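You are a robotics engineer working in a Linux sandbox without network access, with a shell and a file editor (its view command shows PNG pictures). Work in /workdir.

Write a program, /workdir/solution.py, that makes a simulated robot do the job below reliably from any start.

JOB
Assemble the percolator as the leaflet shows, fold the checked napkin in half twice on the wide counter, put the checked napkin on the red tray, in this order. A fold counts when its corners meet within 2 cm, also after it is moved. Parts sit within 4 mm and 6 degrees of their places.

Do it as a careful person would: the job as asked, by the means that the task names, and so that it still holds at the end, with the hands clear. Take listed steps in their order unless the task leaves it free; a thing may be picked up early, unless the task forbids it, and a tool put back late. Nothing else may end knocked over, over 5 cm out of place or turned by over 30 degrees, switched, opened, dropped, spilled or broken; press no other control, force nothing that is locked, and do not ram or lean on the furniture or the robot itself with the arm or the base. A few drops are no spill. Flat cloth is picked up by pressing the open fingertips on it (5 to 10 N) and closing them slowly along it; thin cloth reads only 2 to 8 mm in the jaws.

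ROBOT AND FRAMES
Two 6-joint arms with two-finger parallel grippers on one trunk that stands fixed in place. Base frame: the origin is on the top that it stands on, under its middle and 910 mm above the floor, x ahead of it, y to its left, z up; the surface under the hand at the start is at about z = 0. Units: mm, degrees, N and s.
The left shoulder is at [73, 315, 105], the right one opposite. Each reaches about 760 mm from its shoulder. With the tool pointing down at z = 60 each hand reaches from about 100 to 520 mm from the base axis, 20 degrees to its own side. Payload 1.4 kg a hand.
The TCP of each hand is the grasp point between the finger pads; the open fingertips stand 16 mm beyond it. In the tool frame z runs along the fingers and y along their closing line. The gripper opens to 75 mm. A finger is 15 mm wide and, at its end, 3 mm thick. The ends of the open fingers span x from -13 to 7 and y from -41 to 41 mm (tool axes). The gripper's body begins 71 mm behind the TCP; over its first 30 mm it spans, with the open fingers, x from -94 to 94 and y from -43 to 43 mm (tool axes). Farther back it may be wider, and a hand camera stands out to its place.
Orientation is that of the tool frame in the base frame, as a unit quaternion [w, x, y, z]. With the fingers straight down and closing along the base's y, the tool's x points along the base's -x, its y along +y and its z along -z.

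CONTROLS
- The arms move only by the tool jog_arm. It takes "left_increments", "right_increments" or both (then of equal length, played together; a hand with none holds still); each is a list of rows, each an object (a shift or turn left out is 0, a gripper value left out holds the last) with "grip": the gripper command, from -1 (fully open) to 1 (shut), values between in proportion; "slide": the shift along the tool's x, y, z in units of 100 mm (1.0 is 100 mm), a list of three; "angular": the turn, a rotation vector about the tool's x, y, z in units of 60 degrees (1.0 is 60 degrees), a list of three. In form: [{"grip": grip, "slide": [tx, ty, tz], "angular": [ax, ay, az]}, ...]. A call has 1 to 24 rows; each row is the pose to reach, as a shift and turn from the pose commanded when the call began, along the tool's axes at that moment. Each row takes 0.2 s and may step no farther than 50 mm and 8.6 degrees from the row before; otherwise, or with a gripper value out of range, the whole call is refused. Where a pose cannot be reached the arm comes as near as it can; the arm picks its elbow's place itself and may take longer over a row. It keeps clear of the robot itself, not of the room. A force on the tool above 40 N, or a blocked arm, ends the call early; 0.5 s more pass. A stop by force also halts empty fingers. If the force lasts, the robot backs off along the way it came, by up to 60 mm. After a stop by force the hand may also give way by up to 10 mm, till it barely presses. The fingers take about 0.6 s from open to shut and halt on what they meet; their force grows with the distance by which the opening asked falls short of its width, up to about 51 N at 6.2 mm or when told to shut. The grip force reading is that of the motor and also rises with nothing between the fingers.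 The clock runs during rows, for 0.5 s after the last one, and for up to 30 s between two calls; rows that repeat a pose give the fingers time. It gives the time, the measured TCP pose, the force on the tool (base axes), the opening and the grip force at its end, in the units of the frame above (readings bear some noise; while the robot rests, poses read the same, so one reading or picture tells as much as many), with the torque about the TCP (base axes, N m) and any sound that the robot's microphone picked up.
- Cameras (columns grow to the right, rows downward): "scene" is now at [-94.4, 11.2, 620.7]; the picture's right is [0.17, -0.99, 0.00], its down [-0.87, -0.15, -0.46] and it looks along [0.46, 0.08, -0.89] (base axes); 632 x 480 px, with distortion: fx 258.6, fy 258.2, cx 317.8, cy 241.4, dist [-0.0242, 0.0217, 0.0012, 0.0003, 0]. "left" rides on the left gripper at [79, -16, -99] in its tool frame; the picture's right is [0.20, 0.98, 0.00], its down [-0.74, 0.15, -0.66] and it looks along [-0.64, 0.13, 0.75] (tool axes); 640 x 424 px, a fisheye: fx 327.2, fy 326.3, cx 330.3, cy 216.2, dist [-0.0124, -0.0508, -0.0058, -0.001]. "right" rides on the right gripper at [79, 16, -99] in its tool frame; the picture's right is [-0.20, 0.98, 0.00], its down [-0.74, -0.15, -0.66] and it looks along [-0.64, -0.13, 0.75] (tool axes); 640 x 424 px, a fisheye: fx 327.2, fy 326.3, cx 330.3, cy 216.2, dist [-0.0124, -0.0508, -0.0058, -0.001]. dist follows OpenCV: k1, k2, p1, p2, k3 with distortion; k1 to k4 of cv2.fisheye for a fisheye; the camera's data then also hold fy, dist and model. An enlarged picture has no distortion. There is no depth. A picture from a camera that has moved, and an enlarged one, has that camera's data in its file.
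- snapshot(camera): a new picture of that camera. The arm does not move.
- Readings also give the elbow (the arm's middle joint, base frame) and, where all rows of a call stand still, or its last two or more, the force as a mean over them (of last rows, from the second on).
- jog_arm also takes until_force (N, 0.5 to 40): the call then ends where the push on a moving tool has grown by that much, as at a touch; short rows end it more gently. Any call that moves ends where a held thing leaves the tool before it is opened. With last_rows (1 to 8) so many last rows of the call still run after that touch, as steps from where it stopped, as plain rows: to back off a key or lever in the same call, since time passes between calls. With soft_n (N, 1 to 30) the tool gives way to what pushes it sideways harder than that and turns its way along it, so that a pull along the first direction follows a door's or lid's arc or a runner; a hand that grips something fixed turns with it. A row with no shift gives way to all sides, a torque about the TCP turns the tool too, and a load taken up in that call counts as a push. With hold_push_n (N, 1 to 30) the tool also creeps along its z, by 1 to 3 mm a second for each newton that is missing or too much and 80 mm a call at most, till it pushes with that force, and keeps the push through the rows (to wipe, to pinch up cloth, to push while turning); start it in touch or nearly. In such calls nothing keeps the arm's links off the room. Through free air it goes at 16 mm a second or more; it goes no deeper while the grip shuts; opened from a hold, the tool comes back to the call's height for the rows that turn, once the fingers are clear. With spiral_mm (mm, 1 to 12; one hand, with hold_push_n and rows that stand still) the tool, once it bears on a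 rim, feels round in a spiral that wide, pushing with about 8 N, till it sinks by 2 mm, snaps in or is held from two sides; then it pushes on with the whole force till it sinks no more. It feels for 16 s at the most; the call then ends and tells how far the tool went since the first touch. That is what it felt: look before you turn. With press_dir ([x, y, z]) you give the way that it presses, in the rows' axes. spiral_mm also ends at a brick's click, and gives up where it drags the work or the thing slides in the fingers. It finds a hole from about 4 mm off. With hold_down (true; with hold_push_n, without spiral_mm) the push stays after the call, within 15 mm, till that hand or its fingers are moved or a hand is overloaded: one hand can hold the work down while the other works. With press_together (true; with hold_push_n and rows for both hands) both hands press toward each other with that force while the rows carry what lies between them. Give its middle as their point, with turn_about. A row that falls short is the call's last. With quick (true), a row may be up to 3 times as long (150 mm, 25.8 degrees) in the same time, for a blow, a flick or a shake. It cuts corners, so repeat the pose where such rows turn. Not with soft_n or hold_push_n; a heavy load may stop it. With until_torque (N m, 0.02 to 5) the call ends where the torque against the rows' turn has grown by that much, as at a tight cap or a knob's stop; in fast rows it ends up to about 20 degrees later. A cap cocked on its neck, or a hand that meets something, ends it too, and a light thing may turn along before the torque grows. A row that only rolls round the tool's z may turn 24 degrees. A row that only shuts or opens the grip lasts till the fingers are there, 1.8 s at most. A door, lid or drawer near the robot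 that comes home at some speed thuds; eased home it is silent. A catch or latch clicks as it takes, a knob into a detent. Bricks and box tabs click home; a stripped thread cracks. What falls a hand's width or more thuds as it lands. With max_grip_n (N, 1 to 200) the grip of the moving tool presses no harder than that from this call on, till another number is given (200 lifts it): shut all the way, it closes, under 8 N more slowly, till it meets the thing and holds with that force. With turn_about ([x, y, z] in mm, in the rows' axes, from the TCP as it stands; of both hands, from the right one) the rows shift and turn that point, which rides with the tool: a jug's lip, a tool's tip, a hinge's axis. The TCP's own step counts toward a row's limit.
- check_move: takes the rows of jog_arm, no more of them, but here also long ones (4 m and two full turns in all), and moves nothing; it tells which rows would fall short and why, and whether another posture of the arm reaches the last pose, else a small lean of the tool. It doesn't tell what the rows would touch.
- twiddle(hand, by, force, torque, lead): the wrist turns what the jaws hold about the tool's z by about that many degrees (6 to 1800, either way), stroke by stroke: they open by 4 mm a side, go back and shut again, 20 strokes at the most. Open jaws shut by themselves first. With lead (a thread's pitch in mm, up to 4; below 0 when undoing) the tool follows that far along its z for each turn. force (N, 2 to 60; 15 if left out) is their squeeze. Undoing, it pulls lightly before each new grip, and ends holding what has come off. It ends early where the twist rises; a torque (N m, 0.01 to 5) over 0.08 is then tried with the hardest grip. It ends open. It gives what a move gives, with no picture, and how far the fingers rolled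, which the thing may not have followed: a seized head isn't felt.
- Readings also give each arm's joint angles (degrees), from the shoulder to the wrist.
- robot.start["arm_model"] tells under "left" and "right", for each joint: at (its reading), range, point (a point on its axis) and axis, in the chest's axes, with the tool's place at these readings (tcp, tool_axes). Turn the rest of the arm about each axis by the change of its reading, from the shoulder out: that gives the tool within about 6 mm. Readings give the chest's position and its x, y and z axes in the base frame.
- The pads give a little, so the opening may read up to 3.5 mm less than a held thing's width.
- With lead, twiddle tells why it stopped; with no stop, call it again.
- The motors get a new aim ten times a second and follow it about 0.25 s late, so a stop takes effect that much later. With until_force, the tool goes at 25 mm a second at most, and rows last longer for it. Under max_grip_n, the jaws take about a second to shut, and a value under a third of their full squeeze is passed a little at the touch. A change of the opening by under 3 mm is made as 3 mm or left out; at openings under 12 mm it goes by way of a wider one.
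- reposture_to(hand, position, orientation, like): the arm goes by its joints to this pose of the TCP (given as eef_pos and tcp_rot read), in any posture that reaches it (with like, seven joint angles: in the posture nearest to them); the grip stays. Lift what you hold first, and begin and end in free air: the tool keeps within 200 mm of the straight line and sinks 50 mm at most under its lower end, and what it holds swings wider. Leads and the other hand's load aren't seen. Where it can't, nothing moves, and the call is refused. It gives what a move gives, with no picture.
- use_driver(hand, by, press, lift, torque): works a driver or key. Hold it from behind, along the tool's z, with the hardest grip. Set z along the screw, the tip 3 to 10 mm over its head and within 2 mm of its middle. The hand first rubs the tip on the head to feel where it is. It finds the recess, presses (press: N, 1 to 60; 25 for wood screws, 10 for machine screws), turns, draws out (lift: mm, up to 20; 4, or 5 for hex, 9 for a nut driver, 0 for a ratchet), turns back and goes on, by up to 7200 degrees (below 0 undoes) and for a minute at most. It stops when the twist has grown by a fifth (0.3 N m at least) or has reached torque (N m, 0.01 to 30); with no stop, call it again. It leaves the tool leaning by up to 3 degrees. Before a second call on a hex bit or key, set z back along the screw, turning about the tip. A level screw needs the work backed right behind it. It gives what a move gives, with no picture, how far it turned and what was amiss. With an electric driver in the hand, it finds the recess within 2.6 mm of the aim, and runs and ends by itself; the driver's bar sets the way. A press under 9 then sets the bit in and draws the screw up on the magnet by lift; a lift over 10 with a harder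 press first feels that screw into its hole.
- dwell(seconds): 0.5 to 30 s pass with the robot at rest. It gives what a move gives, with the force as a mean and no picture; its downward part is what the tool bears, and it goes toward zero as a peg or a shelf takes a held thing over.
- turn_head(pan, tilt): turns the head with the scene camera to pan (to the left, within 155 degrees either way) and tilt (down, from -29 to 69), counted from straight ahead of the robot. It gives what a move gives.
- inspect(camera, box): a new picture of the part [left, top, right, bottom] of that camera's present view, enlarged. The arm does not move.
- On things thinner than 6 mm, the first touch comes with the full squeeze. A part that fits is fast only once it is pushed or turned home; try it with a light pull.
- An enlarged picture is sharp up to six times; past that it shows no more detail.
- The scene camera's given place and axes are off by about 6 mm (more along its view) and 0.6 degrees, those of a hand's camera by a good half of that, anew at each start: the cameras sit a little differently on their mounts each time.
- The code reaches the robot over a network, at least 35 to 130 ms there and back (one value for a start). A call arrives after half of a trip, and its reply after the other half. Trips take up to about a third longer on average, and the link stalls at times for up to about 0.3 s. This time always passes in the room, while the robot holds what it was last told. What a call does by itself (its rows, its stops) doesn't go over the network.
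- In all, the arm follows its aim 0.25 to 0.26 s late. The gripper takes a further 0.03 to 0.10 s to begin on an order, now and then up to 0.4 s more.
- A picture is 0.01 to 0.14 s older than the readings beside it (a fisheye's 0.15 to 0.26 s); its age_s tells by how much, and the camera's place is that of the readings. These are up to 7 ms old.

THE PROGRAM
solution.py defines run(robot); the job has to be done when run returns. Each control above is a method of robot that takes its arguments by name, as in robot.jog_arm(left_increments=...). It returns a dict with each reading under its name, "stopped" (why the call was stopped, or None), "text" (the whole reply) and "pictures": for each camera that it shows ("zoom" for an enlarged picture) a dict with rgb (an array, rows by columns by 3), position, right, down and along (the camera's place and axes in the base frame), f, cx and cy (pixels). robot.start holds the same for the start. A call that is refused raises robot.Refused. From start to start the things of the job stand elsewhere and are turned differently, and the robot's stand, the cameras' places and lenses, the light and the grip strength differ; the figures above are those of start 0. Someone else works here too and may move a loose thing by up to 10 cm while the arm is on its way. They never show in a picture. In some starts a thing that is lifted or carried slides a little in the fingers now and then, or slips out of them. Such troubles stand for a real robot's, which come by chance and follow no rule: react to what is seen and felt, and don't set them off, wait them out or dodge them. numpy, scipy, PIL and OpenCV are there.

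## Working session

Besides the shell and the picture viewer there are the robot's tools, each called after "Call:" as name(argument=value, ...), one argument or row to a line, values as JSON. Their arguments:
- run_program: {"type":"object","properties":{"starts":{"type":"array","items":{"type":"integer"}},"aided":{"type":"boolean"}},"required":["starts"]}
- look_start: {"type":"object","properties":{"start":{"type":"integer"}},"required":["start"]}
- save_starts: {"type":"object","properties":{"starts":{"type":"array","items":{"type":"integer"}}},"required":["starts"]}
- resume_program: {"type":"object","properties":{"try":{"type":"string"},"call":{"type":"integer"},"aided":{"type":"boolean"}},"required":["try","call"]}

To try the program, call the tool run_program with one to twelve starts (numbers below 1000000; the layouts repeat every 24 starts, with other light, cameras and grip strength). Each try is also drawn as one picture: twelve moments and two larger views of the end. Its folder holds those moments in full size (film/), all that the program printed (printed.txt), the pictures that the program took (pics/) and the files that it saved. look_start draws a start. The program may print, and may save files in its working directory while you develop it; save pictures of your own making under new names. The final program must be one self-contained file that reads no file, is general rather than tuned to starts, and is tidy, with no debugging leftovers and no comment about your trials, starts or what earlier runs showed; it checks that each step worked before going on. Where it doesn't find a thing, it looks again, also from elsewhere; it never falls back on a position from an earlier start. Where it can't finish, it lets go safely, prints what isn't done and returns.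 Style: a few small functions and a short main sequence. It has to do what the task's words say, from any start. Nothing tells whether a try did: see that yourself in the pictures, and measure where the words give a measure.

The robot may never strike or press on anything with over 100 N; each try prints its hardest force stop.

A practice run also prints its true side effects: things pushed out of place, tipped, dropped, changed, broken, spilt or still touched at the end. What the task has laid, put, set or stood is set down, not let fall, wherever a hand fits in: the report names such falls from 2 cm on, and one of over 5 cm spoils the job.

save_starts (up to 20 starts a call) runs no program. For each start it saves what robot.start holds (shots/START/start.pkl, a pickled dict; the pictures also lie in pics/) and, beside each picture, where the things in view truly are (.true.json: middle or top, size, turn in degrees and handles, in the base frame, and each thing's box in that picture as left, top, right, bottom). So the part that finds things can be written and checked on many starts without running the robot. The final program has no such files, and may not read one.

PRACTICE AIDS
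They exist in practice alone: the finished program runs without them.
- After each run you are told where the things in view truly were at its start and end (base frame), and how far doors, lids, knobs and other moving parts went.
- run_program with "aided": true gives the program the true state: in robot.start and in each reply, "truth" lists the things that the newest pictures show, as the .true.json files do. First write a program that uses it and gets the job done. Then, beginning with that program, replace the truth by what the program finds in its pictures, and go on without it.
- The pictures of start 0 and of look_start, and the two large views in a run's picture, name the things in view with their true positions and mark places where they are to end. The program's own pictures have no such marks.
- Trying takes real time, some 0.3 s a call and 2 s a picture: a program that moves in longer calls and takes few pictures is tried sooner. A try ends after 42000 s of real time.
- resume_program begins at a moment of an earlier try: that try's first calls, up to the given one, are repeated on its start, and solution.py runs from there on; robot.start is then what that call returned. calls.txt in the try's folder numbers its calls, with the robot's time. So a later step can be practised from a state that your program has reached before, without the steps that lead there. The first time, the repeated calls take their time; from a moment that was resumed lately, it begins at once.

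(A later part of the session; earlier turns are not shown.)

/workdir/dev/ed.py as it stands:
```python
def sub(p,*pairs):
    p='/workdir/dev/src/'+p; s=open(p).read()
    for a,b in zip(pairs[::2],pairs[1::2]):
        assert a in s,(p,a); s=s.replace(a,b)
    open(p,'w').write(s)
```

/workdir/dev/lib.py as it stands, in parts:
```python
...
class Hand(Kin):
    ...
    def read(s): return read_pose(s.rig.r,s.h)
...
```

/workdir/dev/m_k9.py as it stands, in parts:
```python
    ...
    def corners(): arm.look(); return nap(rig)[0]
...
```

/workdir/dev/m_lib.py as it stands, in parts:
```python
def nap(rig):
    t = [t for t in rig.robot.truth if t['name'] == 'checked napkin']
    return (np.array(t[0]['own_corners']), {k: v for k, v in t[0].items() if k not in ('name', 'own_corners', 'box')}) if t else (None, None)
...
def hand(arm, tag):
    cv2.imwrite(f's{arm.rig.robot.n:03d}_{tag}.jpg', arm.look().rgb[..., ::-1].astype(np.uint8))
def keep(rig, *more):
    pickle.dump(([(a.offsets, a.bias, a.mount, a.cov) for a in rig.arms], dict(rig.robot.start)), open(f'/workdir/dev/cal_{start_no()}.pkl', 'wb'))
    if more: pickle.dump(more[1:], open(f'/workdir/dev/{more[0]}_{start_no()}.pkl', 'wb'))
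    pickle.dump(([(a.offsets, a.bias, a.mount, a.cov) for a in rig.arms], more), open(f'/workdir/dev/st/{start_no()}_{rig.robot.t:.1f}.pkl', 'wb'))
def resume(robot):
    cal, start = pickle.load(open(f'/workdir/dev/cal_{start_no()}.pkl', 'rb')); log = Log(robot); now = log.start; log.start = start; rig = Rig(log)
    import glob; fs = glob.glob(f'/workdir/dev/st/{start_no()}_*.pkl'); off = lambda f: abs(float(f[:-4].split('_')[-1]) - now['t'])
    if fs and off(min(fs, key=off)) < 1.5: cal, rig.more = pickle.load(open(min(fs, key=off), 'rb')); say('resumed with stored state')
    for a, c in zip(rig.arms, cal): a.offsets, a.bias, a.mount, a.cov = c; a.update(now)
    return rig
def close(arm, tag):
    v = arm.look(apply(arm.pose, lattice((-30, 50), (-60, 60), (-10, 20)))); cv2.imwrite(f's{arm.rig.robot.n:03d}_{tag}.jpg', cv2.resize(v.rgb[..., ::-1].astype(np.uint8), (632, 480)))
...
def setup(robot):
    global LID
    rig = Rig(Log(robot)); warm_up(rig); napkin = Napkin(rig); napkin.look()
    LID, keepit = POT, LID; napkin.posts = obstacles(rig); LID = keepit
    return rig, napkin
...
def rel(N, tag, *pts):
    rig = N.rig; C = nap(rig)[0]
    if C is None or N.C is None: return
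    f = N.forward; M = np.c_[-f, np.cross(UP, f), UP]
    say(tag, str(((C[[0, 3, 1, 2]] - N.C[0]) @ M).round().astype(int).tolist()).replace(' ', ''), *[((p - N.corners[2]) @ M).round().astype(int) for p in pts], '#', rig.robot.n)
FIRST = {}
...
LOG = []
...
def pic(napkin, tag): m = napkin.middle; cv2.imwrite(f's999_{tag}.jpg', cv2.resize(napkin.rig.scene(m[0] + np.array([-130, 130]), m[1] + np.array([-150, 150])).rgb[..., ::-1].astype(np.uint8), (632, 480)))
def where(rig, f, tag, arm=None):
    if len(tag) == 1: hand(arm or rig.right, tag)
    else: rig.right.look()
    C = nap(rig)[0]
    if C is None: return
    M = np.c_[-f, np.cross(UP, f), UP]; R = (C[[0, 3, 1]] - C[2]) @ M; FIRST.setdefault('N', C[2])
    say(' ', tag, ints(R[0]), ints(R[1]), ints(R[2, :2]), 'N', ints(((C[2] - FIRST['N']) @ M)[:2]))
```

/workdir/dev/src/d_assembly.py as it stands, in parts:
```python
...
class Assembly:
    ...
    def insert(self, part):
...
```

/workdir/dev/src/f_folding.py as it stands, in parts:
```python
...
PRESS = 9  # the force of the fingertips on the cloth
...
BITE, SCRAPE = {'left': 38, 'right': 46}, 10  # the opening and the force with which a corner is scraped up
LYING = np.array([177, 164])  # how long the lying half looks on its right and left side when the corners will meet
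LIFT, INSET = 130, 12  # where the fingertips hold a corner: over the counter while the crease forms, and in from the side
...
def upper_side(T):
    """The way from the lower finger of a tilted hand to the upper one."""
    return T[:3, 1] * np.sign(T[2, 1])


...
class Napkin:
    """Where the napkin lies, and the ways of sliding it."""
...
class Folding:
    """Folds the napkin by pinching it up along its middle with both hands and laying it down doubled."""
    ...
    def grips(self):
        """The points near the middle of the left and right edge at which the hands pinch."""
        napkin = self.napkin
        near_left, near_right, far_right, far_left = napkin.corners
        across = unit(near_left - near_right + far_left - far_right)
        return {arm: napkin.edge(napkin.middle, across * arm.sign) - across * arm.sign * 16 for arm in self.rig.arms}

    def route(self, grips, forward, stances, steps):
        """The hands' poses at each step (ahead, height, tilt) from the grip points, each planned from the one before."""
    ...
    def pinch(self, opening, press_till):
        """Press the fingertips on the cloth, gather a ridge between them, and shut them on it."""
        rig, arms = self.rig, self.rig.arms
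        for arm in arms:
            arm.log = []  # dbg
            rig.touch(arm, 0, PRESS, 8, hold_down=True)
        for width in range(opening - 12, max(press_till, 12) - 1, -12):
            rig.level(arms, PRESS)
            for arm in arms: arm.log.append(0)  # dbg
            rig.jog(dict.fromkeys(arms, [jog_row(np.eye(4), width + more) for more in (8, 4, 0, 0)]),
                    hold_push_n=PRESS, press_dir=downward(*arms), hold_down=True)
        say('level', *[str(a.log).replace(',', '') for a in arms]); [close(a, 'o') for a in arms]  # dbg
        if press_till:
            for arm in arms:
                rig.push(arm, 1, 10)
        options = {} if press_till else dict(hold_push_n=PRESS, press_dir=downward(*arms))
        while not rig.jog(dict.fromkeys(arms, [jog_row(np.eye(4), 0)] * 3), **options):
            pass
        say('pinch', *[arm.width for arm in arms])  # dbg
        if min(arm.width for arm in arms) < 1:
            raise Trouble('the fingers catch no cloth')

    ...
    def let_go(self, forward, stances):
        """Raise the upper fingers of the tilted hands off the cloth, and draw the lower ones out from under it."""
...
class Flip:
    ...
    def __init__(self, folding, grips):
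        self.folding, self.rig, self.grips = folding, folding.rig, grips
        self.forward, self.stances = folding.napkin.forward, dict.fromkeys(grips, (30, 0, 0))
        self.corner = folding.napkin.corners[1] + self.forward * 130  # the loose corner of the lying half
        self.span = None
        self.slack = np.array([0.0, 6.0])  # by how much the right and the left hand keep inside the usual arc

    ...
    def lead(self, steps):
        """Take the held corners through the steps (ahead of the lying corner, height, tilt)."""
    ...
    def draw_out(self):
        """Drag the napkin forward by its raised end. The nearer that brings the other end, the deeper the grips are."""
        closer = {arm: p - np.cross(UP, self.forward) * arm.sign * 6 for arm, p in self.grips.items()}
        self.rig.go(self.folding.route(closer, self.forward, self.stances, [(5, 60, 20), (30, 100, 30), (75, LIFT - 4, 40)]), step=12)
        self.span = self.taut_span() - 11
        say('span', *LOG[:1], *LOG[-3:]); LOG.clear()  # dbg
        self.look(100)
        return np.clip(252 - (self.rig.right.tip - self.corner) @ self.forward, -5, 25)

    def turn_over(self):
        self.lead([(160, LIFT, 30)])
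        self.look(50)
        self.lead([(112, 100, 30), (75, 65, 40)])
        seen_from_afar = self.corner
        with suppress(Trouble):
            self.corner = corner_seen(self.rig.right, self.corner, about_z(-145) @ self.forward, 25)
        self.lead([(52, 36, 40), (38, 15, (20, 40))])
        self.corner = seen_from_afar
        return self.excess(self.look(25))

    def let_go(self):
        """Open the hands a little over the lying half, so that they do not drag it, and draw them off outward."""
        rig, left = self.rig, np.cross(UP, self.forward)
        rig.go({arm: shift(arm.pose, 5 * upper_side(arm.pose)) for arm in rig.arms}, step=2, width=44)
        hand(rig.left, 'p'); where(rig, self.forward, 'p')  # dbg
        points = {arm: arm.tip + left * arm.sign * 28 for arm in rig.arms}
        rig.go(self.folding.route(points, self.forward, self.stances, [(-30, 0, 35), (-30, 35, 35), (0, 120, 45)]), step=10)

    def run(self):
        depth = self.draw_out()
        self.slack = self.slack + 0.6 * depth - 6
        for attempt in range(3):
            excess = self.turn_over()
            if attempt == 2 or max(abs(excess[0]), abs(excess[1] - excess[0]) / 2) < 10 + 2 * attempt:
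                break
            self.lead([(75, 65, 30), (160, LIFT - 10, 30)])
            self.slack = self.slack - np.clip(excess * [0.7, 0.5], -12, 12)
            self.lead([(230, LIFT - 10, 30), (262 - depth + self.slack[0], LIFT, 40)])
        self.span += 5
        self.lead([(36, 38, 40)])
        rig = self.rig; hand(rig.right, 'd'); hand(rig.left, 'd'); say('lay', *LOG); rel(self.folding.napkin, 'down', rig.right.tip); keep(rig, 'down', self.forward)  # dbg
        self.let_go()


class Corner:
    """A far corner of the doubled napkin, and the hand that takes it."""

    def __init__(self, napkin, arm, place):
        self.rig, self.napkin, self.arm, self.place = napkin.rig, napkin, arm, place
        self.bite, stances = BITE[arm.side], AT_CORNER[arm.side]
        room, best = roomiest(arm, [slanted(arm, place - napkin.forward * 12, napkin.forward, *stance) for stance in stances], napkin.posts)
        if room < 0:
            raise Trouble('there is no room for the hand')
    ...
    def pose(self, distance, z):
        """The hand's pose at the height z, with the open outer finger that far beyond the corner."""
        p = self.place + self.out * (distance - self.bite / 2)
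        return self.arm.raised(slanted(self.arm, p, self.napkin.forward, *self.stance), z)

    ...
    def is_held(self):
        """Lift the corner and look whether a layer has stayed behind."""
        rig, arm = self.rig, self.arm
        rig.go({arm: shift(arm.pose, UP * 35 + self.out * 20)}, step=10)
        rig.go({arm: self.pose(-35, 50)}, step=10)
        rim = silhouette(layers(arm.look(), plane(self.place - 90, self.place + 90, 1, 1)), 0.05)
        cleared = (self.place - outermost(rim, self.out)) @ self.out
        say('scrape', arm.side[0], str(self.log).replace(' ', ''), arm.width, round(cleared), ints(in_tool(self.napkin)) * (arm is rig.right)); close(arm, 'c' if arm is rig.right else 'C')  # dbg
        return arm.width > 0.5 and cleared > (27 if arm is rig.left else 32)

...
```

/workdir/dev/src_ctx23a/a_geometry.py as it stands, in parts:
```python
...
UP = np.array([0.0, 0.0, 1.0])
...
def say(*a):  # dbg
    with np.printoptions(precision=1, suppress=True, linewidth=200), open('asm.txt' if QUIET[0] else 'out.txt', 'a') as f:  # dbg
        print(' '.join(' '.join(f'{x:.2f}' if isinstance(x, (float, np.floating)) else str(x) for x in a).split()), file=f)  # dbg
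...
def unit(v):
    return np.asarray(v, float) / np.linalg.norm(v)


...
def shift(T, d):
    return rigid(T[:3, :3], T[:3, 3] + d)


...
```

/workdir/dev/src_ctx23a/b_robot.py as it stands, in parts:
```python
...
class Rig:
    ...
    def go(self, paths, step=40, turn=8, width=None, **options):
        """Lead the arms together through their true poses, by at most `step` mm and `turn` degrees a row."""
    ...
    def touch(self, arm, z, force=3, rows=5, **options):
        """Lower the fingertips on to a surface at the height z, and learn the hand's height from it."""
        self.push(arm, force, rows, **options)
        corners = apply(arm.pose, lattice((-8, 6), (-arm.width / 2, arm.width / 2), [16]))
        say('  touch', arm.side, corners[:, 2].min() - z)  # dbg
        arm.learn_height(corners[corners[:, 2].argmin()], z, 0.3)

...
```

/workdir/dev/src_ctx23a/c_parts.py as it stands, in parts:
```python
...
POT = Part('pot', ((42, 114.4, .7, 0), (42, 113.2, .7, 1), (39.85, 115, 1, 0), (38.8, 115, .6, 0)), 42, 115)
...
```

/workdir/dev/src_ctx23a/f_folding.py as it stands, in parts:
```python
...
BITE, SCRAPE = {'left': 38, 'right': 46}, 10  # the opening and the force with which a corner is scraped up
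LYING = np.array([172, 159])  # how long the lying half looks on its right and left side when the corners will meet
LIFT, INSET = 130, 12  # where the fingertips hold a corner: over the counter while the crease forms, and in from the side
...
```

```bash
cd /workdir && cp -r dev/src dev/src_ctx24a && cat > /tmp/e1.py <<'E'
import sys; sys.path.insert(0,'/workdir/dev')
from ed import sub
s=open('/workdir/dev/src/f_folding.py').read()
a=s.index('    def let_go(self):\n        """Open the hands a little over'); b=s.index('class Corner:')
new='''    def let_go(self):
        """One hand after the other opens a little and combs its corner out."""
        rig = self.rig
        for arm in rig.arms:
            rig.go({arm: shift(arm.pose, 9 * upper_side(arm.pose))}, step=4, width=20)
            points = {other: other.tip + np.cross(UP, self.forward) * other.sign * 28 for other in rig.arms}
            rig.go({arm: self.folding.route(points, self.forward, self.stances, [(-35, 0, 30), (-38, 35, 30)])[arm]}, step=10)
            where(rig, self.forward, 'p', arm)  # dbg
        rig.go(self.folding.route({arm: arm.tip for arm in rig.arms}, self.forward, self.stances, [(30, 120, 45)]), step=15)

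    def run(self):
        ahead = self.draw_out()
        for attempt in range(3):
            excess = self.turn_over()
            if attempt == 2 or max(abs(excess[0]), abs(excess[1] - excess[0]) / 2) < 13 + 2 * attempt:
                break
            self.lead([(75, 65, 30), (160, LIFT - 10, 30)])
            self.slack = self.slack - np.clip(excess * 0.3, -6, 6)
            self.lead([(230, LIFT - 10, 30), (ahead + 10 + self.slack[0], LIFT, 40)])
        self.lead([(19, 15, 40)])
        rig = self.rig; hand(rig.right, 'd'); hand(rig.left, 'd'); say('lay', *LOG); rel(self.folding.napkin, 'down', rig.right.tip); keep(rig, 'down', self.forward)  # dbg
        self.let_go()


'''
open('/workdir/dev/src/f_folding.py','w').write(s[:a]+new+s[b:])
sub('f_folding.py','[(52, 36, 40), (38, 15, (20, 40))]','[(42, 34, 40), (19, 15, (20, 40))]',
 'np.array([177, 164])','np.array([172, 159])','np.array([0.0, 6.0])','np.array([-2.0, 4.0])',
 'return np.clip(252 - (self.rig.right.tip - self.corner) @ self.forward, -5, 25)','return np.clip((self.rig.right.tip - self.corner) @ self.forward, 225, 255)',
 '"""Drag the napkin forward by its raised end. The nearer that brings the other end, the deeper the grips are."""','"""Drag the napkin forward by its raised end, and tell how far the hands are then ahead of the other end."""',
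 "return arm.width > 0.5 and cleared > (27 if arm is rig.left else 32)","return arm.width > 0.5 and cleared > (13 if arm is rig.left and arm.width > 1.4 else 32)",
 "across = unit(near_left - near_right + far_left - far_right)","across = unit(unit(near_left - near_right + far_left - far_right) + 2 * np.cross(UP, napkin.forward))",
 """            rig.touch(arm, 0, PRESS, 8, hold_down=True)
""","""            if arm is arms[0]: gathered(self.napkin, 0)  # dbg
            rig.touch(arm, 0, PRESS, 8, hold_down=True)
""",
 """            for arm in arms: arm.log.append(0)  # dbg
""","""            for arm in arms: arm.log.append(0)  # dbg
            gathered(self.napkin, 1)  # dbg
""",
 """[close(a, 'o') for a in arms]  # dbg
""","""[close(a, 'o') for a in arms]; gathered(self.napkin, 1)  # dbg
""",
 """        say('pinch', *[arm.width for arm in arms])  # dbg
""","""        gathered(self.napkin, 2); say('pinch', *[arm.width for arm in arms])  # dbg
""")
E
python3 /tmp/e1.py; cat >> dev/m_lib.py <<'E'
def gathered(N, stage):
    rig = N.rig; f = N.forward; [hand(a, 'u') for a in rig.arms[:1]]; C = nap(rig)[0]
    if C is None or N.C is None: return
    if stage == 0: FIRST['g'] = []
    FIRST['g'].append((C, [a.tip for a in rig.arms], [np.degrees(np.arcsin(a.pose[2, 1] * np.sign(a.pose[:3, 1] @ f))) for a in rig.arms]))
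    if stage == 2:
        G = FIRST['g']; C0, t0, _ = G[0]; l = np.cross(UP, f)
        for k, a in enumerate(rig.arms):
            ids = sorted(np.argsort(-a.sign * (C0 @ l))[:2], key=lambda i: C0[i] @ f); mid = N.corners[[0, 3] if k == 0 else [1, 2]].mean(0)
            say('gath', a.side[0], f'e{(t0[k] - mid) @ f:.1f} t{G[0][2][k]:.1f}', *[f'{(C[ids[0]] - C0[ids[0]]) @ f:.0f},{(t[k] - t0[k]) @ f:.0f},{(C[ids[1]] - C0[ids[1]]) @ f:.0f}/{s[k]:.1f}' for C, t, s in G[1:]])
E
cat > dev/m_k40.py <<'E'


def run(robot):
    global LID
    if robot.start['t'] > 1: rig = resume(robot); napkin = Napkin(rig)
    else: rig, napkin = setup(robot)
    LID = POT
    rig.on_cloth = True; F = Folding(napkin)
    try:
        attempt(F.fold, 1, tries=3); attempt(F.fold, 2, tries=3); pic(napkin, 'z')
        keep(rig)
    except Trouble as t: say('FAILED', t)
E
python3 dev/build.py dev/m_k40.py
```

```text
1817 lines
```

Call:
run_program(
  starts=[205,207,215,213,174,194,160,167,168,170,206,214],
  aided=true,
)

```text
start 205: the program ran to its end; ended at 275 s after 208 calls; force stops 0; side effects: none; picture: runs/166_start205/film.png
truly, at the start (base frame, mm): percolator middle [338.0, 90.0, 58.0], turned 171.0 degrees; pump stem middle [395.0, 305.0, 56.0], turned -78.0 degrees; coil spring middle [327.0, 356.0, 12.0], turned -78.0 degrees; coffee strainer middle [375.0, 429.0, 22.0], turned -78.0 degrees; spreader disc middle [245.0, 402.0, 10.0], turned -78.0 degrees; percolator lid middle [279.0, 283.0, 24.0], turned -78.0 degrees; checked napkin middle [426.0, -171.0, 0.0], its own corners [[266.0, 22.0, 1.0], [237.0, -320.0, 1.0], [577.0, -355.0, 1.0], [606.0, -14.0, 1.0]], 100% lying open; wide counter top [400.0, 70.0, 0.0], turned -90.0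 degrees; red tray top [324.0, 351.0, 4.0], turned -78.0 degrees; microwave door middle [481.0, -493.0, 144.0], turned to 0.0 degrees (shut 0.0, open 100.0); red tray middle [324.0, 351.0, 6.0], turned -78.0 degrees; microwave time dial middle [236.0, -468.0, 149.0], turned to 0.0 degrees (shut 0.0, open 330.0); microwave stop button middle [258.0, -477.0, 47.0], slid to -0.0 (shut 0.0, open 2.0); microwave start button middle [214.0, -477.0, 47.0], slid to -0.0 (shut 0.0, open 2.0); orange t-shirt middle [195.0, 794.0, 2.0], its own corners (two of the hem, then the upper outer ends) [[362.0, 1025.0, 2.0], [29.0, 1025.0, 2.0], [-57.0, 679.0, 3.0], [447.0, 679.0, 3.0]], the middle of its top edge [195.0, 591.0, 2.0], 100% lying open; microwave turntable middle [472.0, -663.0, 49.0], turned to 0.0 degrees (shut 0.0, open 90.0)
truly, at the end (base frame, mm): percolator middle [338.0, 90.0, 58.0], turned 171.0 degrees; pump stem middle [395.0, 305.0, 56.0], turned -78.0 degrees; coil spring middle [327.0, 356.0, 12.0], turned -78.0 degrees; coffee strainer middle [375.0, 429.0, 22.0], turned -78.0 degrees; spreader disc middle [245.0, 402.0, 10.0], turned -78.0 degrees; percolator lid middle [279.0, 283.0, 24.0], turned -78.0 degrees; checked napkin middle [320.0, -193.0, 5.0], its own corners [[238.0, -257.0, 10.0], [240.0, -268.0, 1.0], [227.0, -260.0, 2.0], [249.0, -265.0, 11.0]], 28% lying open; red tray top [324.0, 351.0, 4.0], turned -78.0 degrees; microwave time dial middle [236.0, -468.0, 149.0], turned to 0.0 degrees (shut 0.0, open 330.0); microwave door middle [481.0, -493.0, 144.0], turned to 0.0 degrees (shut 0.0, open 100.0); microwave stop button middle [258.0, -477.0, 47.0], slid to -0.0 (shut 0.0, open 2.0); microwave start button middle [214.0, -477.0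, 47.0], slid to -0.0 (shut 0.0, open 2.0); red tray middle [324.0, 351.0, 6.0], turned -78.0 degrees; glass dish middle [425.0, -678.0, 296.0], turned 180.0 degrees; percolator leaflet middle [655.0, 279.0, 133.0], turned -92.0 degrees
truly, parts that move: microwave door turns from 0 (shut) to 100 (open) degrees: 0 at the start, 0 to 0 on the way, 0 at the end; microwave time dial turns from 0 (shut) to 330 (open) degrees: 0 at the start, 0 to 0 on the way, 0 at the end; microwave stop button slides from 0 (shut) to 2 (open) mm: -0 at the start, -0 to -0 on the way, -0 at the end; microwave start button slides from 0 (shut) to 2 (open) mm: -0 at the start, -0 to -0 on the way, -0 at the end; microwave turntable turns from 0 (shut) to 90 (open) degrees: 0 at the start, 0 to 0 on the way, 0 at the end; toaster cancel button slides from 0 (shut) to 2 (open) mm: -0 at the start, -0 to -0 on the way, -0 at the end; toaster browning dial turns from 0 (shut) to 250 (open) degrees: 100 at the start, 100 to 100 on the way, 100 at the end

start 207: the program ran to its end; ended at 339 s after 242 calls; force stops 0; side effects: none; picture: runs/166_start207/film.png
truly, at the start (base frame, mm): percolator middle [431.0, 76.0, 58.0], turned 178.0 degrees; pump stem middle [247.0, 307.0, 56.0], turned -166.0 degrees; coil spring middle [296.0, 377.0, 12.0], turned -166.0 degrees; coffee strainer middle [371.0, 331.0, 22.0], turned -166.0 degrees; spreader disc middle [340.0, 459.0, 10.0], turned -166.0 degrees; percolator lid middle [222.0, 422.0, 24.0], turned -166.0 degrees; checked napkin middle [406.0, -187.0, 0.0], its own corners [[267.0, 22.0, 1.0], [203.0, -315.0, 1.0], [537.0, -386.0, 1.0], [602.0, -49.0, 1.0]], 100% lying open; wide counter top [400.0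, 70.0, 0.0], turned -90.0 degrees; red tray top [292.0, 380.0, 4.0], turned -166.0 degrees; red tray middle [292.0, 380.0, 6.0], turned -166.0 degrees; microwave door middle [481.0, -493.0, 144.0], turned to 0.0 degrees (shut 0.0, open 100.0); microwave stop button middle [258.0, -477.0, 47.0], slid to -0.0 (shut 0.0, open 2.0); microwave start button middle [214.0, -477.0, 47.0], slid to -0.0 (shut 0.0, open 2.0); orange t-shirt middle [195.0, 794.0, 2.0], its own corners (two of the hem, then the upper outer ends) [[362.0, 1025.0, 2.0], [29.0, 1025.0, 2.0], [-57.0, 679.0, 3.0], [447.0, 679.0, 3.0]], the middle of its top edge [195.0, 591.0, 2.0], 100% lying open; microwave turntable middle [472.0, -663.0, 49.0], turned to 0.0 degrees (shut 0.0, open 90.0)
truly, at the end (base frame, mm): percolator middle [431.0, 76.0, 58.0], turned 178.0 degrees; pump stem middle [247.0, 307.0, 56.0], turned -166.0 degrees; coil spring middle [296.0, 377.0, 12.0], turned -166.0 degrees; coffee strainer middle [371.0, 331.0, 22.0], turned -166.0 degrees; spreader disc middle [340.0, 459.0, 10.0], turned -166.0 degrees; percolator lid middle [222.0, 422.0, 24.0], turned -166.0 degrees; checked napkin middle [300.0, -248.0, 6.0], its own corners [[214.0, -289.0, 14.0], [215.0, -293.0, 1.0], [193.0, -287.0, 1.0], [216.0, -295.0, 20.0]], 28% lying open; wide counter top [400.0, 70.0, 0.0], turned -90.0 degrees; red tray top [292.0, 380.0, 4.0], turned -166.0 degrees; microwave door middle [481.0, -493.0, 144.0], turned to -0.0 degrees (shut 0.0, open 100.0); microwave stop button middle [258.0, -477.0, 47.0], slid to -0.0 (shut 0.0, open 2.0); microwave start button middle [214.0, -477.0, 47.0], slid to -0.0 (shut 0.0, open 2.0); red tray middle [292.0, 380.0, 6.0], turned -166.0 degrees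; glass dish middle [425.0, -678.0, 296.0], turned 180.0 degrees
truly, parts that move: microwave door turns from 0 (shut) to 100 (open) degrees: 0 at the start, 0 to 0 on the way, -0 at the end; microwave stop button slides from 0 (shut) to 2 (open) mm: -0 at the start, -0 to -0 on the way, -0 at the end; microwave start button slides from 0 (shut) to 2 (open) mm: -0 at the start, -0 to -0 on the way, -0 at the end; microwave turntable turns from 0 (shut) to 90 (open) degrees: 0 at the start, 0 to 0 on the way, 0 at the end; microwave time dial turns from 0 (shut) to 330 (open) degrees: 0 at the start, 0 to 0 on the way, 0 at the end; toaster cancel button slides from 0 (shut) to 2 (open) mm: -0 at the start, -0 to -0 on the way, -0 at the end; toaster browning dial turns from 0 (shut) to 250 (open) degrees: 100 at the start, 100 to 100 on the way, 100 at the end

start 215: the program ran to its end; ended at 586 s after 439 calls; force stops 0; side effects: none; picture: runs/166_start215/film.png
truly, at the start (base frame, mm): percolator middle [350.0, 80.0, 58.0], turned 179.0 degrees; pump stem middle [251.0, 299.0, 56.0], turned 170.0 degrees; coil spring middle [323.0, 344.0, 12.0], turned 170.0 degrees; coffee strainer middle [374.0, 272.0, 22.0], turned 170.0 degrees; spreader disc middle [396.0, 403.0, 10.0], turned 170.0 degrees; percolator lid middle [272.0, 415.0, 24.0], turned 170.0 degrees; checked napkin middle [400.0, -146.0, 0.0], its own corners [[220.0, 28.0, 1.0], [229.0, -316.0, 1.0], [571.0, -312.0, 1.0], [562.0, 31.0, 1.0]], 100% lying open; wide counter top [400.0, 70.0, 0.0], turned -90.0 degrees; red tray top [320.0, 348.0, 4.0], turned 170.0 degrees; red tray middle [320.0, 348.0, 6.0], turned 170.0 degrees; microwave door middle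 [481.0, -493.0, 144.0], turned to 0.0 degrees (shut 0.0, open 100.0); microwave time dial middle [236.0, -468.0, 149.0], turned to 0.0 degrees (shut 0.0, open 330.0); microwave stop button middle [258.0, -477.0, 47.0], slid to -0.0 (shut 0.0, open 2.0); microwave start button middle [214.0, -477.0, 47.0], slid to -0.0 (shut 0.0, open 2.0); percolator leaflet middle [717.0, 97.0, 133.0], turned -101.0 degrees; microwave turntable middle [472.0, -663.0, 49.0], turned to 0.0 degrees (shut 0.0, open 90.0)
truly, at the end (base frame, mm): percolator middle [350.0, 80.0, 58.0], turned 179.0 degrees; pump stem middle [251.0, 299.0, 56.0], turned 170.0 degrees; coil spring middle [323.0, 344.0, 12.0], turned 170.0 degrees; coffee strainer middle [374.0, 272.0, 22.0], turned 170.0 degrees; spreader disc middle [396.0, 403.0, 10.0], turned 170.0 degrees; percolator lid middle [272.0, 415.0, 24.0], turned 170.0 degrees; checked napkin middle [330.0, -186.0, 1.0], its own corners [[507.0, -232.0, 1.0], [182.0, -269.0, 1.0], [152.0, -269.0, 1.0], [466.0, -253.0, 1.0]], 56% lying open; wide counter top [400.0, 70.0, 0.0], turned -90.0 degrees; red tray top [320.0, 348.0, 4.0], turned 170.0 degrees; microwave door middle [481.0, -493.0, 144.0], turned to 0.0 degrees (shut 0.0, open 100.0); microwave stop button middle [258.0, -477.0, 47.0], slid to -0.0 (shut 0.0, open 2.0); microwave time dial middle [236.0, -468.0, 149.0], turned to 0.0 degrees (shut 0.0, open 330.0); microwave start button middle [214.0, -477.0, 47.0], slid to -0.0 (shut 0.0, open 2.0); red tray middle [320.0, 348.0, 6.0], turned 170.0 degrees; microwave turntable middle [472.0, -663.0, 49.0], turned to 0.0 degrees (shut 0.0, open 90.0); percolator leaflet middle [717.0, 97.0, 133.0], turned -101.0 degrees
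truly, parts that move: microwave door turns from 0 (shut) to 100 (open) degrees: 0 at the start, 0 to 0 on the way, 0 at the end; microwave time dial turns from 0 (shut) to 330 (open) degrees: 0 at the start, 0 to 0 on the way, 0 at the end; microwave stop button slides from 0 (shut) to 2 (open) mm: -0 at the start, -0 to -0 on the way, -0 at the end; microwave start button slides from 0 (shut) to 2 (open) mm: -0 at the start, -0 to -0 on the way, -0 at the end; microwave turntable turns from 0 (shut) to 90 (open) degrees: 0 at the start, 0 to 0 on the way, 0 at the end; toaster cancel button slides from 0 (shut) to 2 (open) mm: -0 at the start, -0 to -0 on the way, -0 at the end; toaster browning dial turns from 0 (shut) to 250 (open) degrees: 100 at the start, 100 to 100 on the way, 100 at the end; back bar stool seat turns from -90 (shut) to 90 (open) degrees: 0 at the start, 0 to 0 on the way, 0 at the end
Trying again: the fingers do not catch the corner
Trying again: the fingers do not catch the corner

start 213: the program ran to its end; ended at 331 s after 217 calls; force stops 0; side effects: none; picture: runs/166_start213/film.png
truly, at the start (base frame, mm): percolator middle [325.0, 61.0, 58.0], turned -16.0 degrees; pump stem middle [387.0, 220.0, 56.0], turned -103.0 degrees; coil spring middle [347.0, 295.0, 12.0], turned -103.0 degrees; coffee strainer middle [421.0, 341.0, 22.0], turned -103.0 degrees; spreader disc middle [293.0, 371.0, 10.0], turned -103.0 degrees; percolator lid middle [273.0, 248.0, 24.0], turned -103.0 degrees; checked napkin middle [341.0, -267.0, 0.0], its own corners [[171.0, -83.0, 1.0], [161.0, -426.0, 1.0], [502.0, -443.0, 1.0], [512.0, -100.0, 1.0]], 100% lying open; wide counter top [400.0, -30.0, 0.0], turned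 -90.0 degrees; red tray top [342.0, 292.0, 4.0], turned -103.0 degrees; red tray middle [342.0, 292.0, 6.0], turned -103.0 degrees; microwave door middle [481.0, -593.0, 144.0], turned to 0.0 degrees (shut 0.0, open 100.0); microwave time dial middle [236.0, -568.0, 149.0], turned to 0.0 degrees (shut 0.0, open 330.0); microwave stop button middle [258.0, -577.0, 47.0], slid to -0.0 (shut 0.0, open 2.0); microwave start button middle [214.0, -577.0, 47.0], slid to -0.0 (shut 0.0, open 2.0); percolator leaflet middle [683.0, 84.0, 133.0], turned -89.0 degrees; splint basket middle [630.0, 580.0, 43.0], turned -180.0 degrees
truly, at the end (base frame, mm): percolator middle [325.0, 61.0, 58.0], turned -16.0 degrees; pump stem middle [387.0, 220.0, 56.0], turned -103.0 degrees; coil spring middle [347.0, 295.0, 12.0], turned -103.0 degrees; coffee strainer middle [421.0, 341.0, 22.0], turned -103.0 degrees; spreader disc middle [293.0, 371.0, 10.0], turned -103.0 degrees; percolator lid middle [273.0, 248.0, 24.0], turned -103.0 degrees; checked napkin middle [363.0, -241.0, 5.0], its own corners [[281.0, -314.0, 9.0], [285.0, -308.0, 1.0], [273.0, -309.0, 2.0], [288.0, -318.0, 10.0]], 28% lying open; wide counter top [400.0, -30.0, 0.0], turned -90.0 degrees; red tray top [342.0, 292.0, 4.0], turned -103.0 degrees; microwave time dial middle [236.0, -568.0, 149.0], turned to 0.0 degrees (shut 0.0, open 330.0); red tray middle [342.0, 292.0, 6.0], turned -103.0 degrees; microwave door middle [481.0, -593.0, 144.0], turned to 0.0 degrees (shut 0.0, open 100.0); microwave stop button middle [258.0, -577.0, 47.0], slid to -0.0 (shut 0.0, open 2.0)
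truly, parts that move: microwave door turns from 0 (shut) to 100 (open) degrees: 0 at the start, 0 to 0 on the way, 0 at the end; microwave time dial turns from 0 (shut) to 330 (open) degrees: 0 at the start, 0 to 0 on the way, 0 at the end; microwave stop button slides from 0 (shut) to 2 (open) mm: -0 at the start, -0 to -0 on the way, -0 at the end; microwave start button slides from 0 (shut) to 2 (open) mm: -0 at the start, -0 to -0 on the way, -0 at the end; microwave turntable turns from 0 (shut) to 90 (open) degrees: 0 at the start, 0 to 0 on the way, 0 at the end; toaster cancel button slides from 0 (shut) to 2 (open) mm: -0 at the start, -0 to -0 on the way, -0 at the end; toaster browning dial turns from 0 (shut) to 250 (open) degrees: 100 at the start, 100 to 100 on the way, 100 at the end; back bar stool seat turns from -90 (shut) to 90 (open) degrees: 0 at the start, 0 to 0 on the way, 0 at the end

start 174: the program ran to its end; ended at 317 s after 251 calls; force stops 0; side effects: none; picture: runs/166_start174/film.png
truly, at the start (base frame, mm): percolator middle [397.0, 113.0, 58.0], turned 34.0 degrees; pump stem middle [277.0, 458.0, 56.0], turned 101.0 degrees; coil spring middle [344.0, 405.0, 12.0], turned 101.0 degrees; coffee strainer middle [295.0, 333.0, 22.0], turned 101.0 degrees; spreader disc middle [425.0, 357.0, 10.0], turned 101.0 degrees; percolator lid middle [393.0, 478.0, 24.0], turned 101.0 degrees; checked napkin middle [400.0, -146.0, 0.0], its own corners [[220.0, 28.0, 1.0], [229.0, -316.0, 1.0], [571.0, -312.0, 1.0], [562.0, 31.0, 1.0]], 100% lying open; wide counter top [400.0, 70.0, 0.0], turned -90.0 degrees; red tray top [347.0, 410.0, 4.0], turned 101.0 degrees; red tray middle [347.0, 410.0, 6.0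], turned 101.0 degrees; microwave door middle [481.0, -493.0, 144.0], turned to 0.0 degrees (shut 0.0, open 100.0); microwave time dial middle [236.0, -468.0, 149.0], turned to 0.0 degrees (shut 0.0, open 330.0); microwave stop button middle [258.0, -477.0, 47.0], slid to -0.0 (shut 0.0, open 2.0); microwave start button middle [214.0, -477.0, 47.0], slid to -0.0 (shut 0.0, open 2.0); orange t-shirt middle [195.0, 794.0, 2.0], its own corners (two of the hem, then the upper outer ends) [[362.0, 1025.0, 2.0], [29.0, 1025.0, 2.0], [-57.0, 679.0, 3.0], [447.0, 679.0, 3.0]], the middle of its top edge [195.0, 591.0, 2.0], 100% lying open; microwave turntable middle [472.0, -663.0, 49.0], turned to 0.0 degrees (shut 0.0, open 90.0)
truly, at the end (base frame, mm): percolator middle [397.0, 113.0, 58.0], turned 34.0 degrees; pump stem middle [277.0, 458.0, 56.0], turned 101.0 degrees; coil spring middle [344.0, 405.0, 12.0], turned 101.0 degrees; coffee strainer middle [295.0, 333.0, 22.0], turned 101.0 degrees; spreader disc middle [425.0, 357.0, 10.0], turned 101.0 degrees; percolator lid middle [393.0, 478.0, 24.0], turned 101.0 degrees; checked napkin middle [342.0, -189.0, 5.0], its own corners [[330.0, -299.0, 28.0], [275.0, -281.0, 1.0], [280.0, -271.0, 2.0], [342.0, -162.0, 3.0]], 27% lying open; wide counter top [400.0, 70.0, 0.0], turned -90.0 degrees; red tray top [347.0, 410.0, 4.0], turned 101.0 degrees; microwave time dial middle [236.0, -468.0, 149.0], turned to 0.0 degrees (shut 0.0, open 330.0); microwave door middle [481.0, -493.0, 144.0], turned to 0.0 degrees (shut 0.0, open 100.0); microwave stop button middle [258.0, -477.0, 47.0], slid to -0.0 (shut 0.0, open 2.0); glass dish middle [425.0, -678.0, 296.0], turned 180.0 degrees; microwave start button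 middle [214.0, -477.0, 47.0], slid to -0.0 (shut 0.0, open 2.0); red tray middle [347.0, 410.0, 6.0], turned 101.0 degrees; percolator leaflet middle [627.0, 272.0, 133.0], turned -90.0 degrees
truly, parts that move: microwave door turns from 0 (shut) to 100 (open) degrees: 0 at the start, 0 to 0 on the way, 0 at the end; microwave time dial turns from 0 (shut) to 330 (open) degrees: 0 at the start, 0 to 0 on the way, 0 at the end; microwave stop button slides from 0 (shut) to 2 (open) mm: -0 at the start, -0 to -0 on the way, -0 at the end; microwave start button slides from 0 (shut) to 2 (open) mm: -0 at the start, -0 to -0 on the way, -0 at the end; microwave turntable turns from 0 (shut) to 90 (open) degrees: 0 at the start, 0 to 0 on the way, 0 at the end; toaster cancel button slides from 0 (shut) to 2 (open) mm: -0 at the start, -0 to -0 on the way, -0 at the end; toaster browning dial turns from 0 (shut) to 250 (open) degrees: 100 at the start, 100 to 100 on the way, 100 at the end; toaster lever slides from 0 (shut) to 76 (open) mm: -0 at the start, -0 to -0 on the way, -0 at the end

start 194: the program ran to its end; ended at 344 s after 266 calls; force stops 0; side effects: none; picture: runs/166_start194/film.png
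truly, at the start (base frame, mm): percolator middle [431.0, 58.0, 58.0], turned 157.0 degrees; pump stem middle [255.0, 235.0, 56.0], turned 179.0 degrees; coil spring middle [320.0, 289.0, 12.0], turned 179.0 degrees; coffee strainer middle [381.0, 226.0, 22.0], turned 179.0 degrees; spreader disc middle [383.0, 358.0, 10.0], turned 179.0 degrees; percolator lid middle [259.0, 353.0, 24.0], turned 179.0 degrees; checked napkin middle [412.0, -269.0, 0.0], its own corners [[240.0, -87.0, 1.0], [234.0, -430.0, 1.0], [575.0, -442.0, 1.0], [582.0, -100.0, 1.0]], 100% lying open; wide counter top [400.0, 20.0, 0.0], turned -90.0 degrees; red tray top [316.0, 294.0, 4.0], turned 179.0 degrees; red tray middle [316.0, 294.0, 6.0], turned 179.0 degrees; microwave door middle [481.0, -543.0, 144.0], turned to 0.0 degrees (shut 0.0, open 100.0); microwave time dial middle [236.0, -518.0, 149.0], turned to 0.0 degrees (shut 0.0, open 330.0); microwave stop button middle [258.0, -527.0, 47.0], slid to -0.0 (shut 0.0, open 2.0); microwave start button middle [214.0, -527.0, 47.0], slid to -0.0 (shut 0.0, open 2.0); percolator leaflet middle [741.0, 104.0, 133.0], turned -89.0 degrees; splint basket middle [630.0, 630.0, 43.0], turned -180.0 degrees
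truly, at the end (base frame, mm): percolator middle [431.0, 58.0, 58.0], turned 157.0 degrees; pump stem middle [255.0, 235.0, 56.0], turned 179.0 degrees; coil spring middle [320.0, 289.0, 12.0], turned 179.0 degrees; coffee strainer middle [381.0, 226.0, 22.0], turned 179.0 degrees; spreader disc middle [383.0, 358.0, 10.0], turned 179.0 degrees; percolator lid middle [259.0, 353.0, 24.0], turned 179.0 degrees; checked napkin middle [316.0, -255.0, 4.0], its own corners [[233.0, -329.0, 1.0], [232.0, -326.0, 1.0], [234.0, -321.0, 2.0], [231.0, -305.0, 16.0]], 27% lying open; wide counter top [400.0, 20.0, 0.0], turned -90.0 degrees; red tray top [316.0, 294.0, 4.0], turned 179.0 degrees; microwave time dial middle [236.0, -518.0, 149.0], turned to 0.0 degrees (shut 0.0, open 330.0); microwave door middle [481.0, -543.0, 144.0], turned to 0.0 degrees (shut 0.0, open 100.0); red tray middle [316.0, 294.0, 6.0], turned 179.0 degrees; microwave stop button middle [258.0, -527.0, 47.0], slid to -0.0 (shut 0.0, open 2.0); microwave start button middle [214.0, -527.0, 47.0], slid to -0.0 (shut 0.0, open 2.0)
truly, parts that move: microwave door turns from 0 (shut) to 100 (open) degrees: 0 at the start, 0 to 0 on the way, 0 at the end; microwave time dial turns from 0 (shut) to 330 (open) degrees: 0 at the start, 0 to 0 on the way, 0 at the end; microwave stop button slides from 0 (shut) to 2 (open) mm: -0 at the start, -0 to -0 on the way, -0 at the end; microwave start button slides from 0 (shut) to 2 (open) mm: -0 at the start, -0 to -0 on the way, -0 at the end; microwave turntable turns from 0 (shut) to 90 (open) degrees: 0 at the start, 0 to 0 on the way, 0 at the end; toaster cancel button slides from 0 (shut) to 2 (open) mm: -0 at the start, -0 to -0 on the way, -0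 at the end; toaster lever slides from 0 (shut) to 76 (open) mm: -0 at the start, -0 to -0 on the way, -0 at the end; toaster browning dial turns from 0 (shut) to 250 (open) degrees: 100 at the start, 100 to 100 on the way, 100 at the end

start 160: the program ran to its end; ended at 296 s after 225 calls; force stops 0; side effects: none; picture: runs/166_start160/film.png
truly, at the start (base frame, mm): percolator middle [419.0, 35.0, 58.0], turned -173.0 degrees; pump stem middle [414.0, 209.0, 56.0], turned -82.0 degrees; coil spring middle [350.0, 265.0, 12.0], turned -82.0 degrees; coffee strainer middle [403.0, 335.0, 22.0], turned -82.0 degrees; spreader disc middle [272.0, 317.0, 10.0], turned -82.0 degrees; percolator lid middle [296.0, 195.0, 24.0], turned -82.0 degrees; checked napkin middle [323.0, -234.0, 0.0], its own corners [[143.0, -59.0, 1.0], [152.0, -402.0, 1.0], [494.0, -401.0, 1.0], [485.0, -58.0, 1.0]], 100% lying open; wide counter top [350.0, -30.0, 0.0], turned -90.0 degrees; red tray top [346.0, 261.0, 4.0], turned -82.0 degrees; red tray middle [346.0, 261.0, 6.0], turned -82.0 degrees; microwave door middle [431.0, -593.0, 144.0], turned to 0.0 degrees (shut 0.0, open 100.0); percolator leaflet middle [646.0, 113.0, 133.0], turned -83.0 degrees; microwave time dial middle [186.0, -568.0, 149.0], turned to 0.0 degrees (shut 0.0, open 330.0); microwave stop button middle [208.0, -577.0, 47.0], slid to -0.0 (shut 0.0, open 2.0); splint basket middle [580.0, 580.0, 43.0], turned -180.0 degrees; microwave start button middle [164.0, -577.0, 47.0], slid to -0.0 (shut 0.0, open 2.0)
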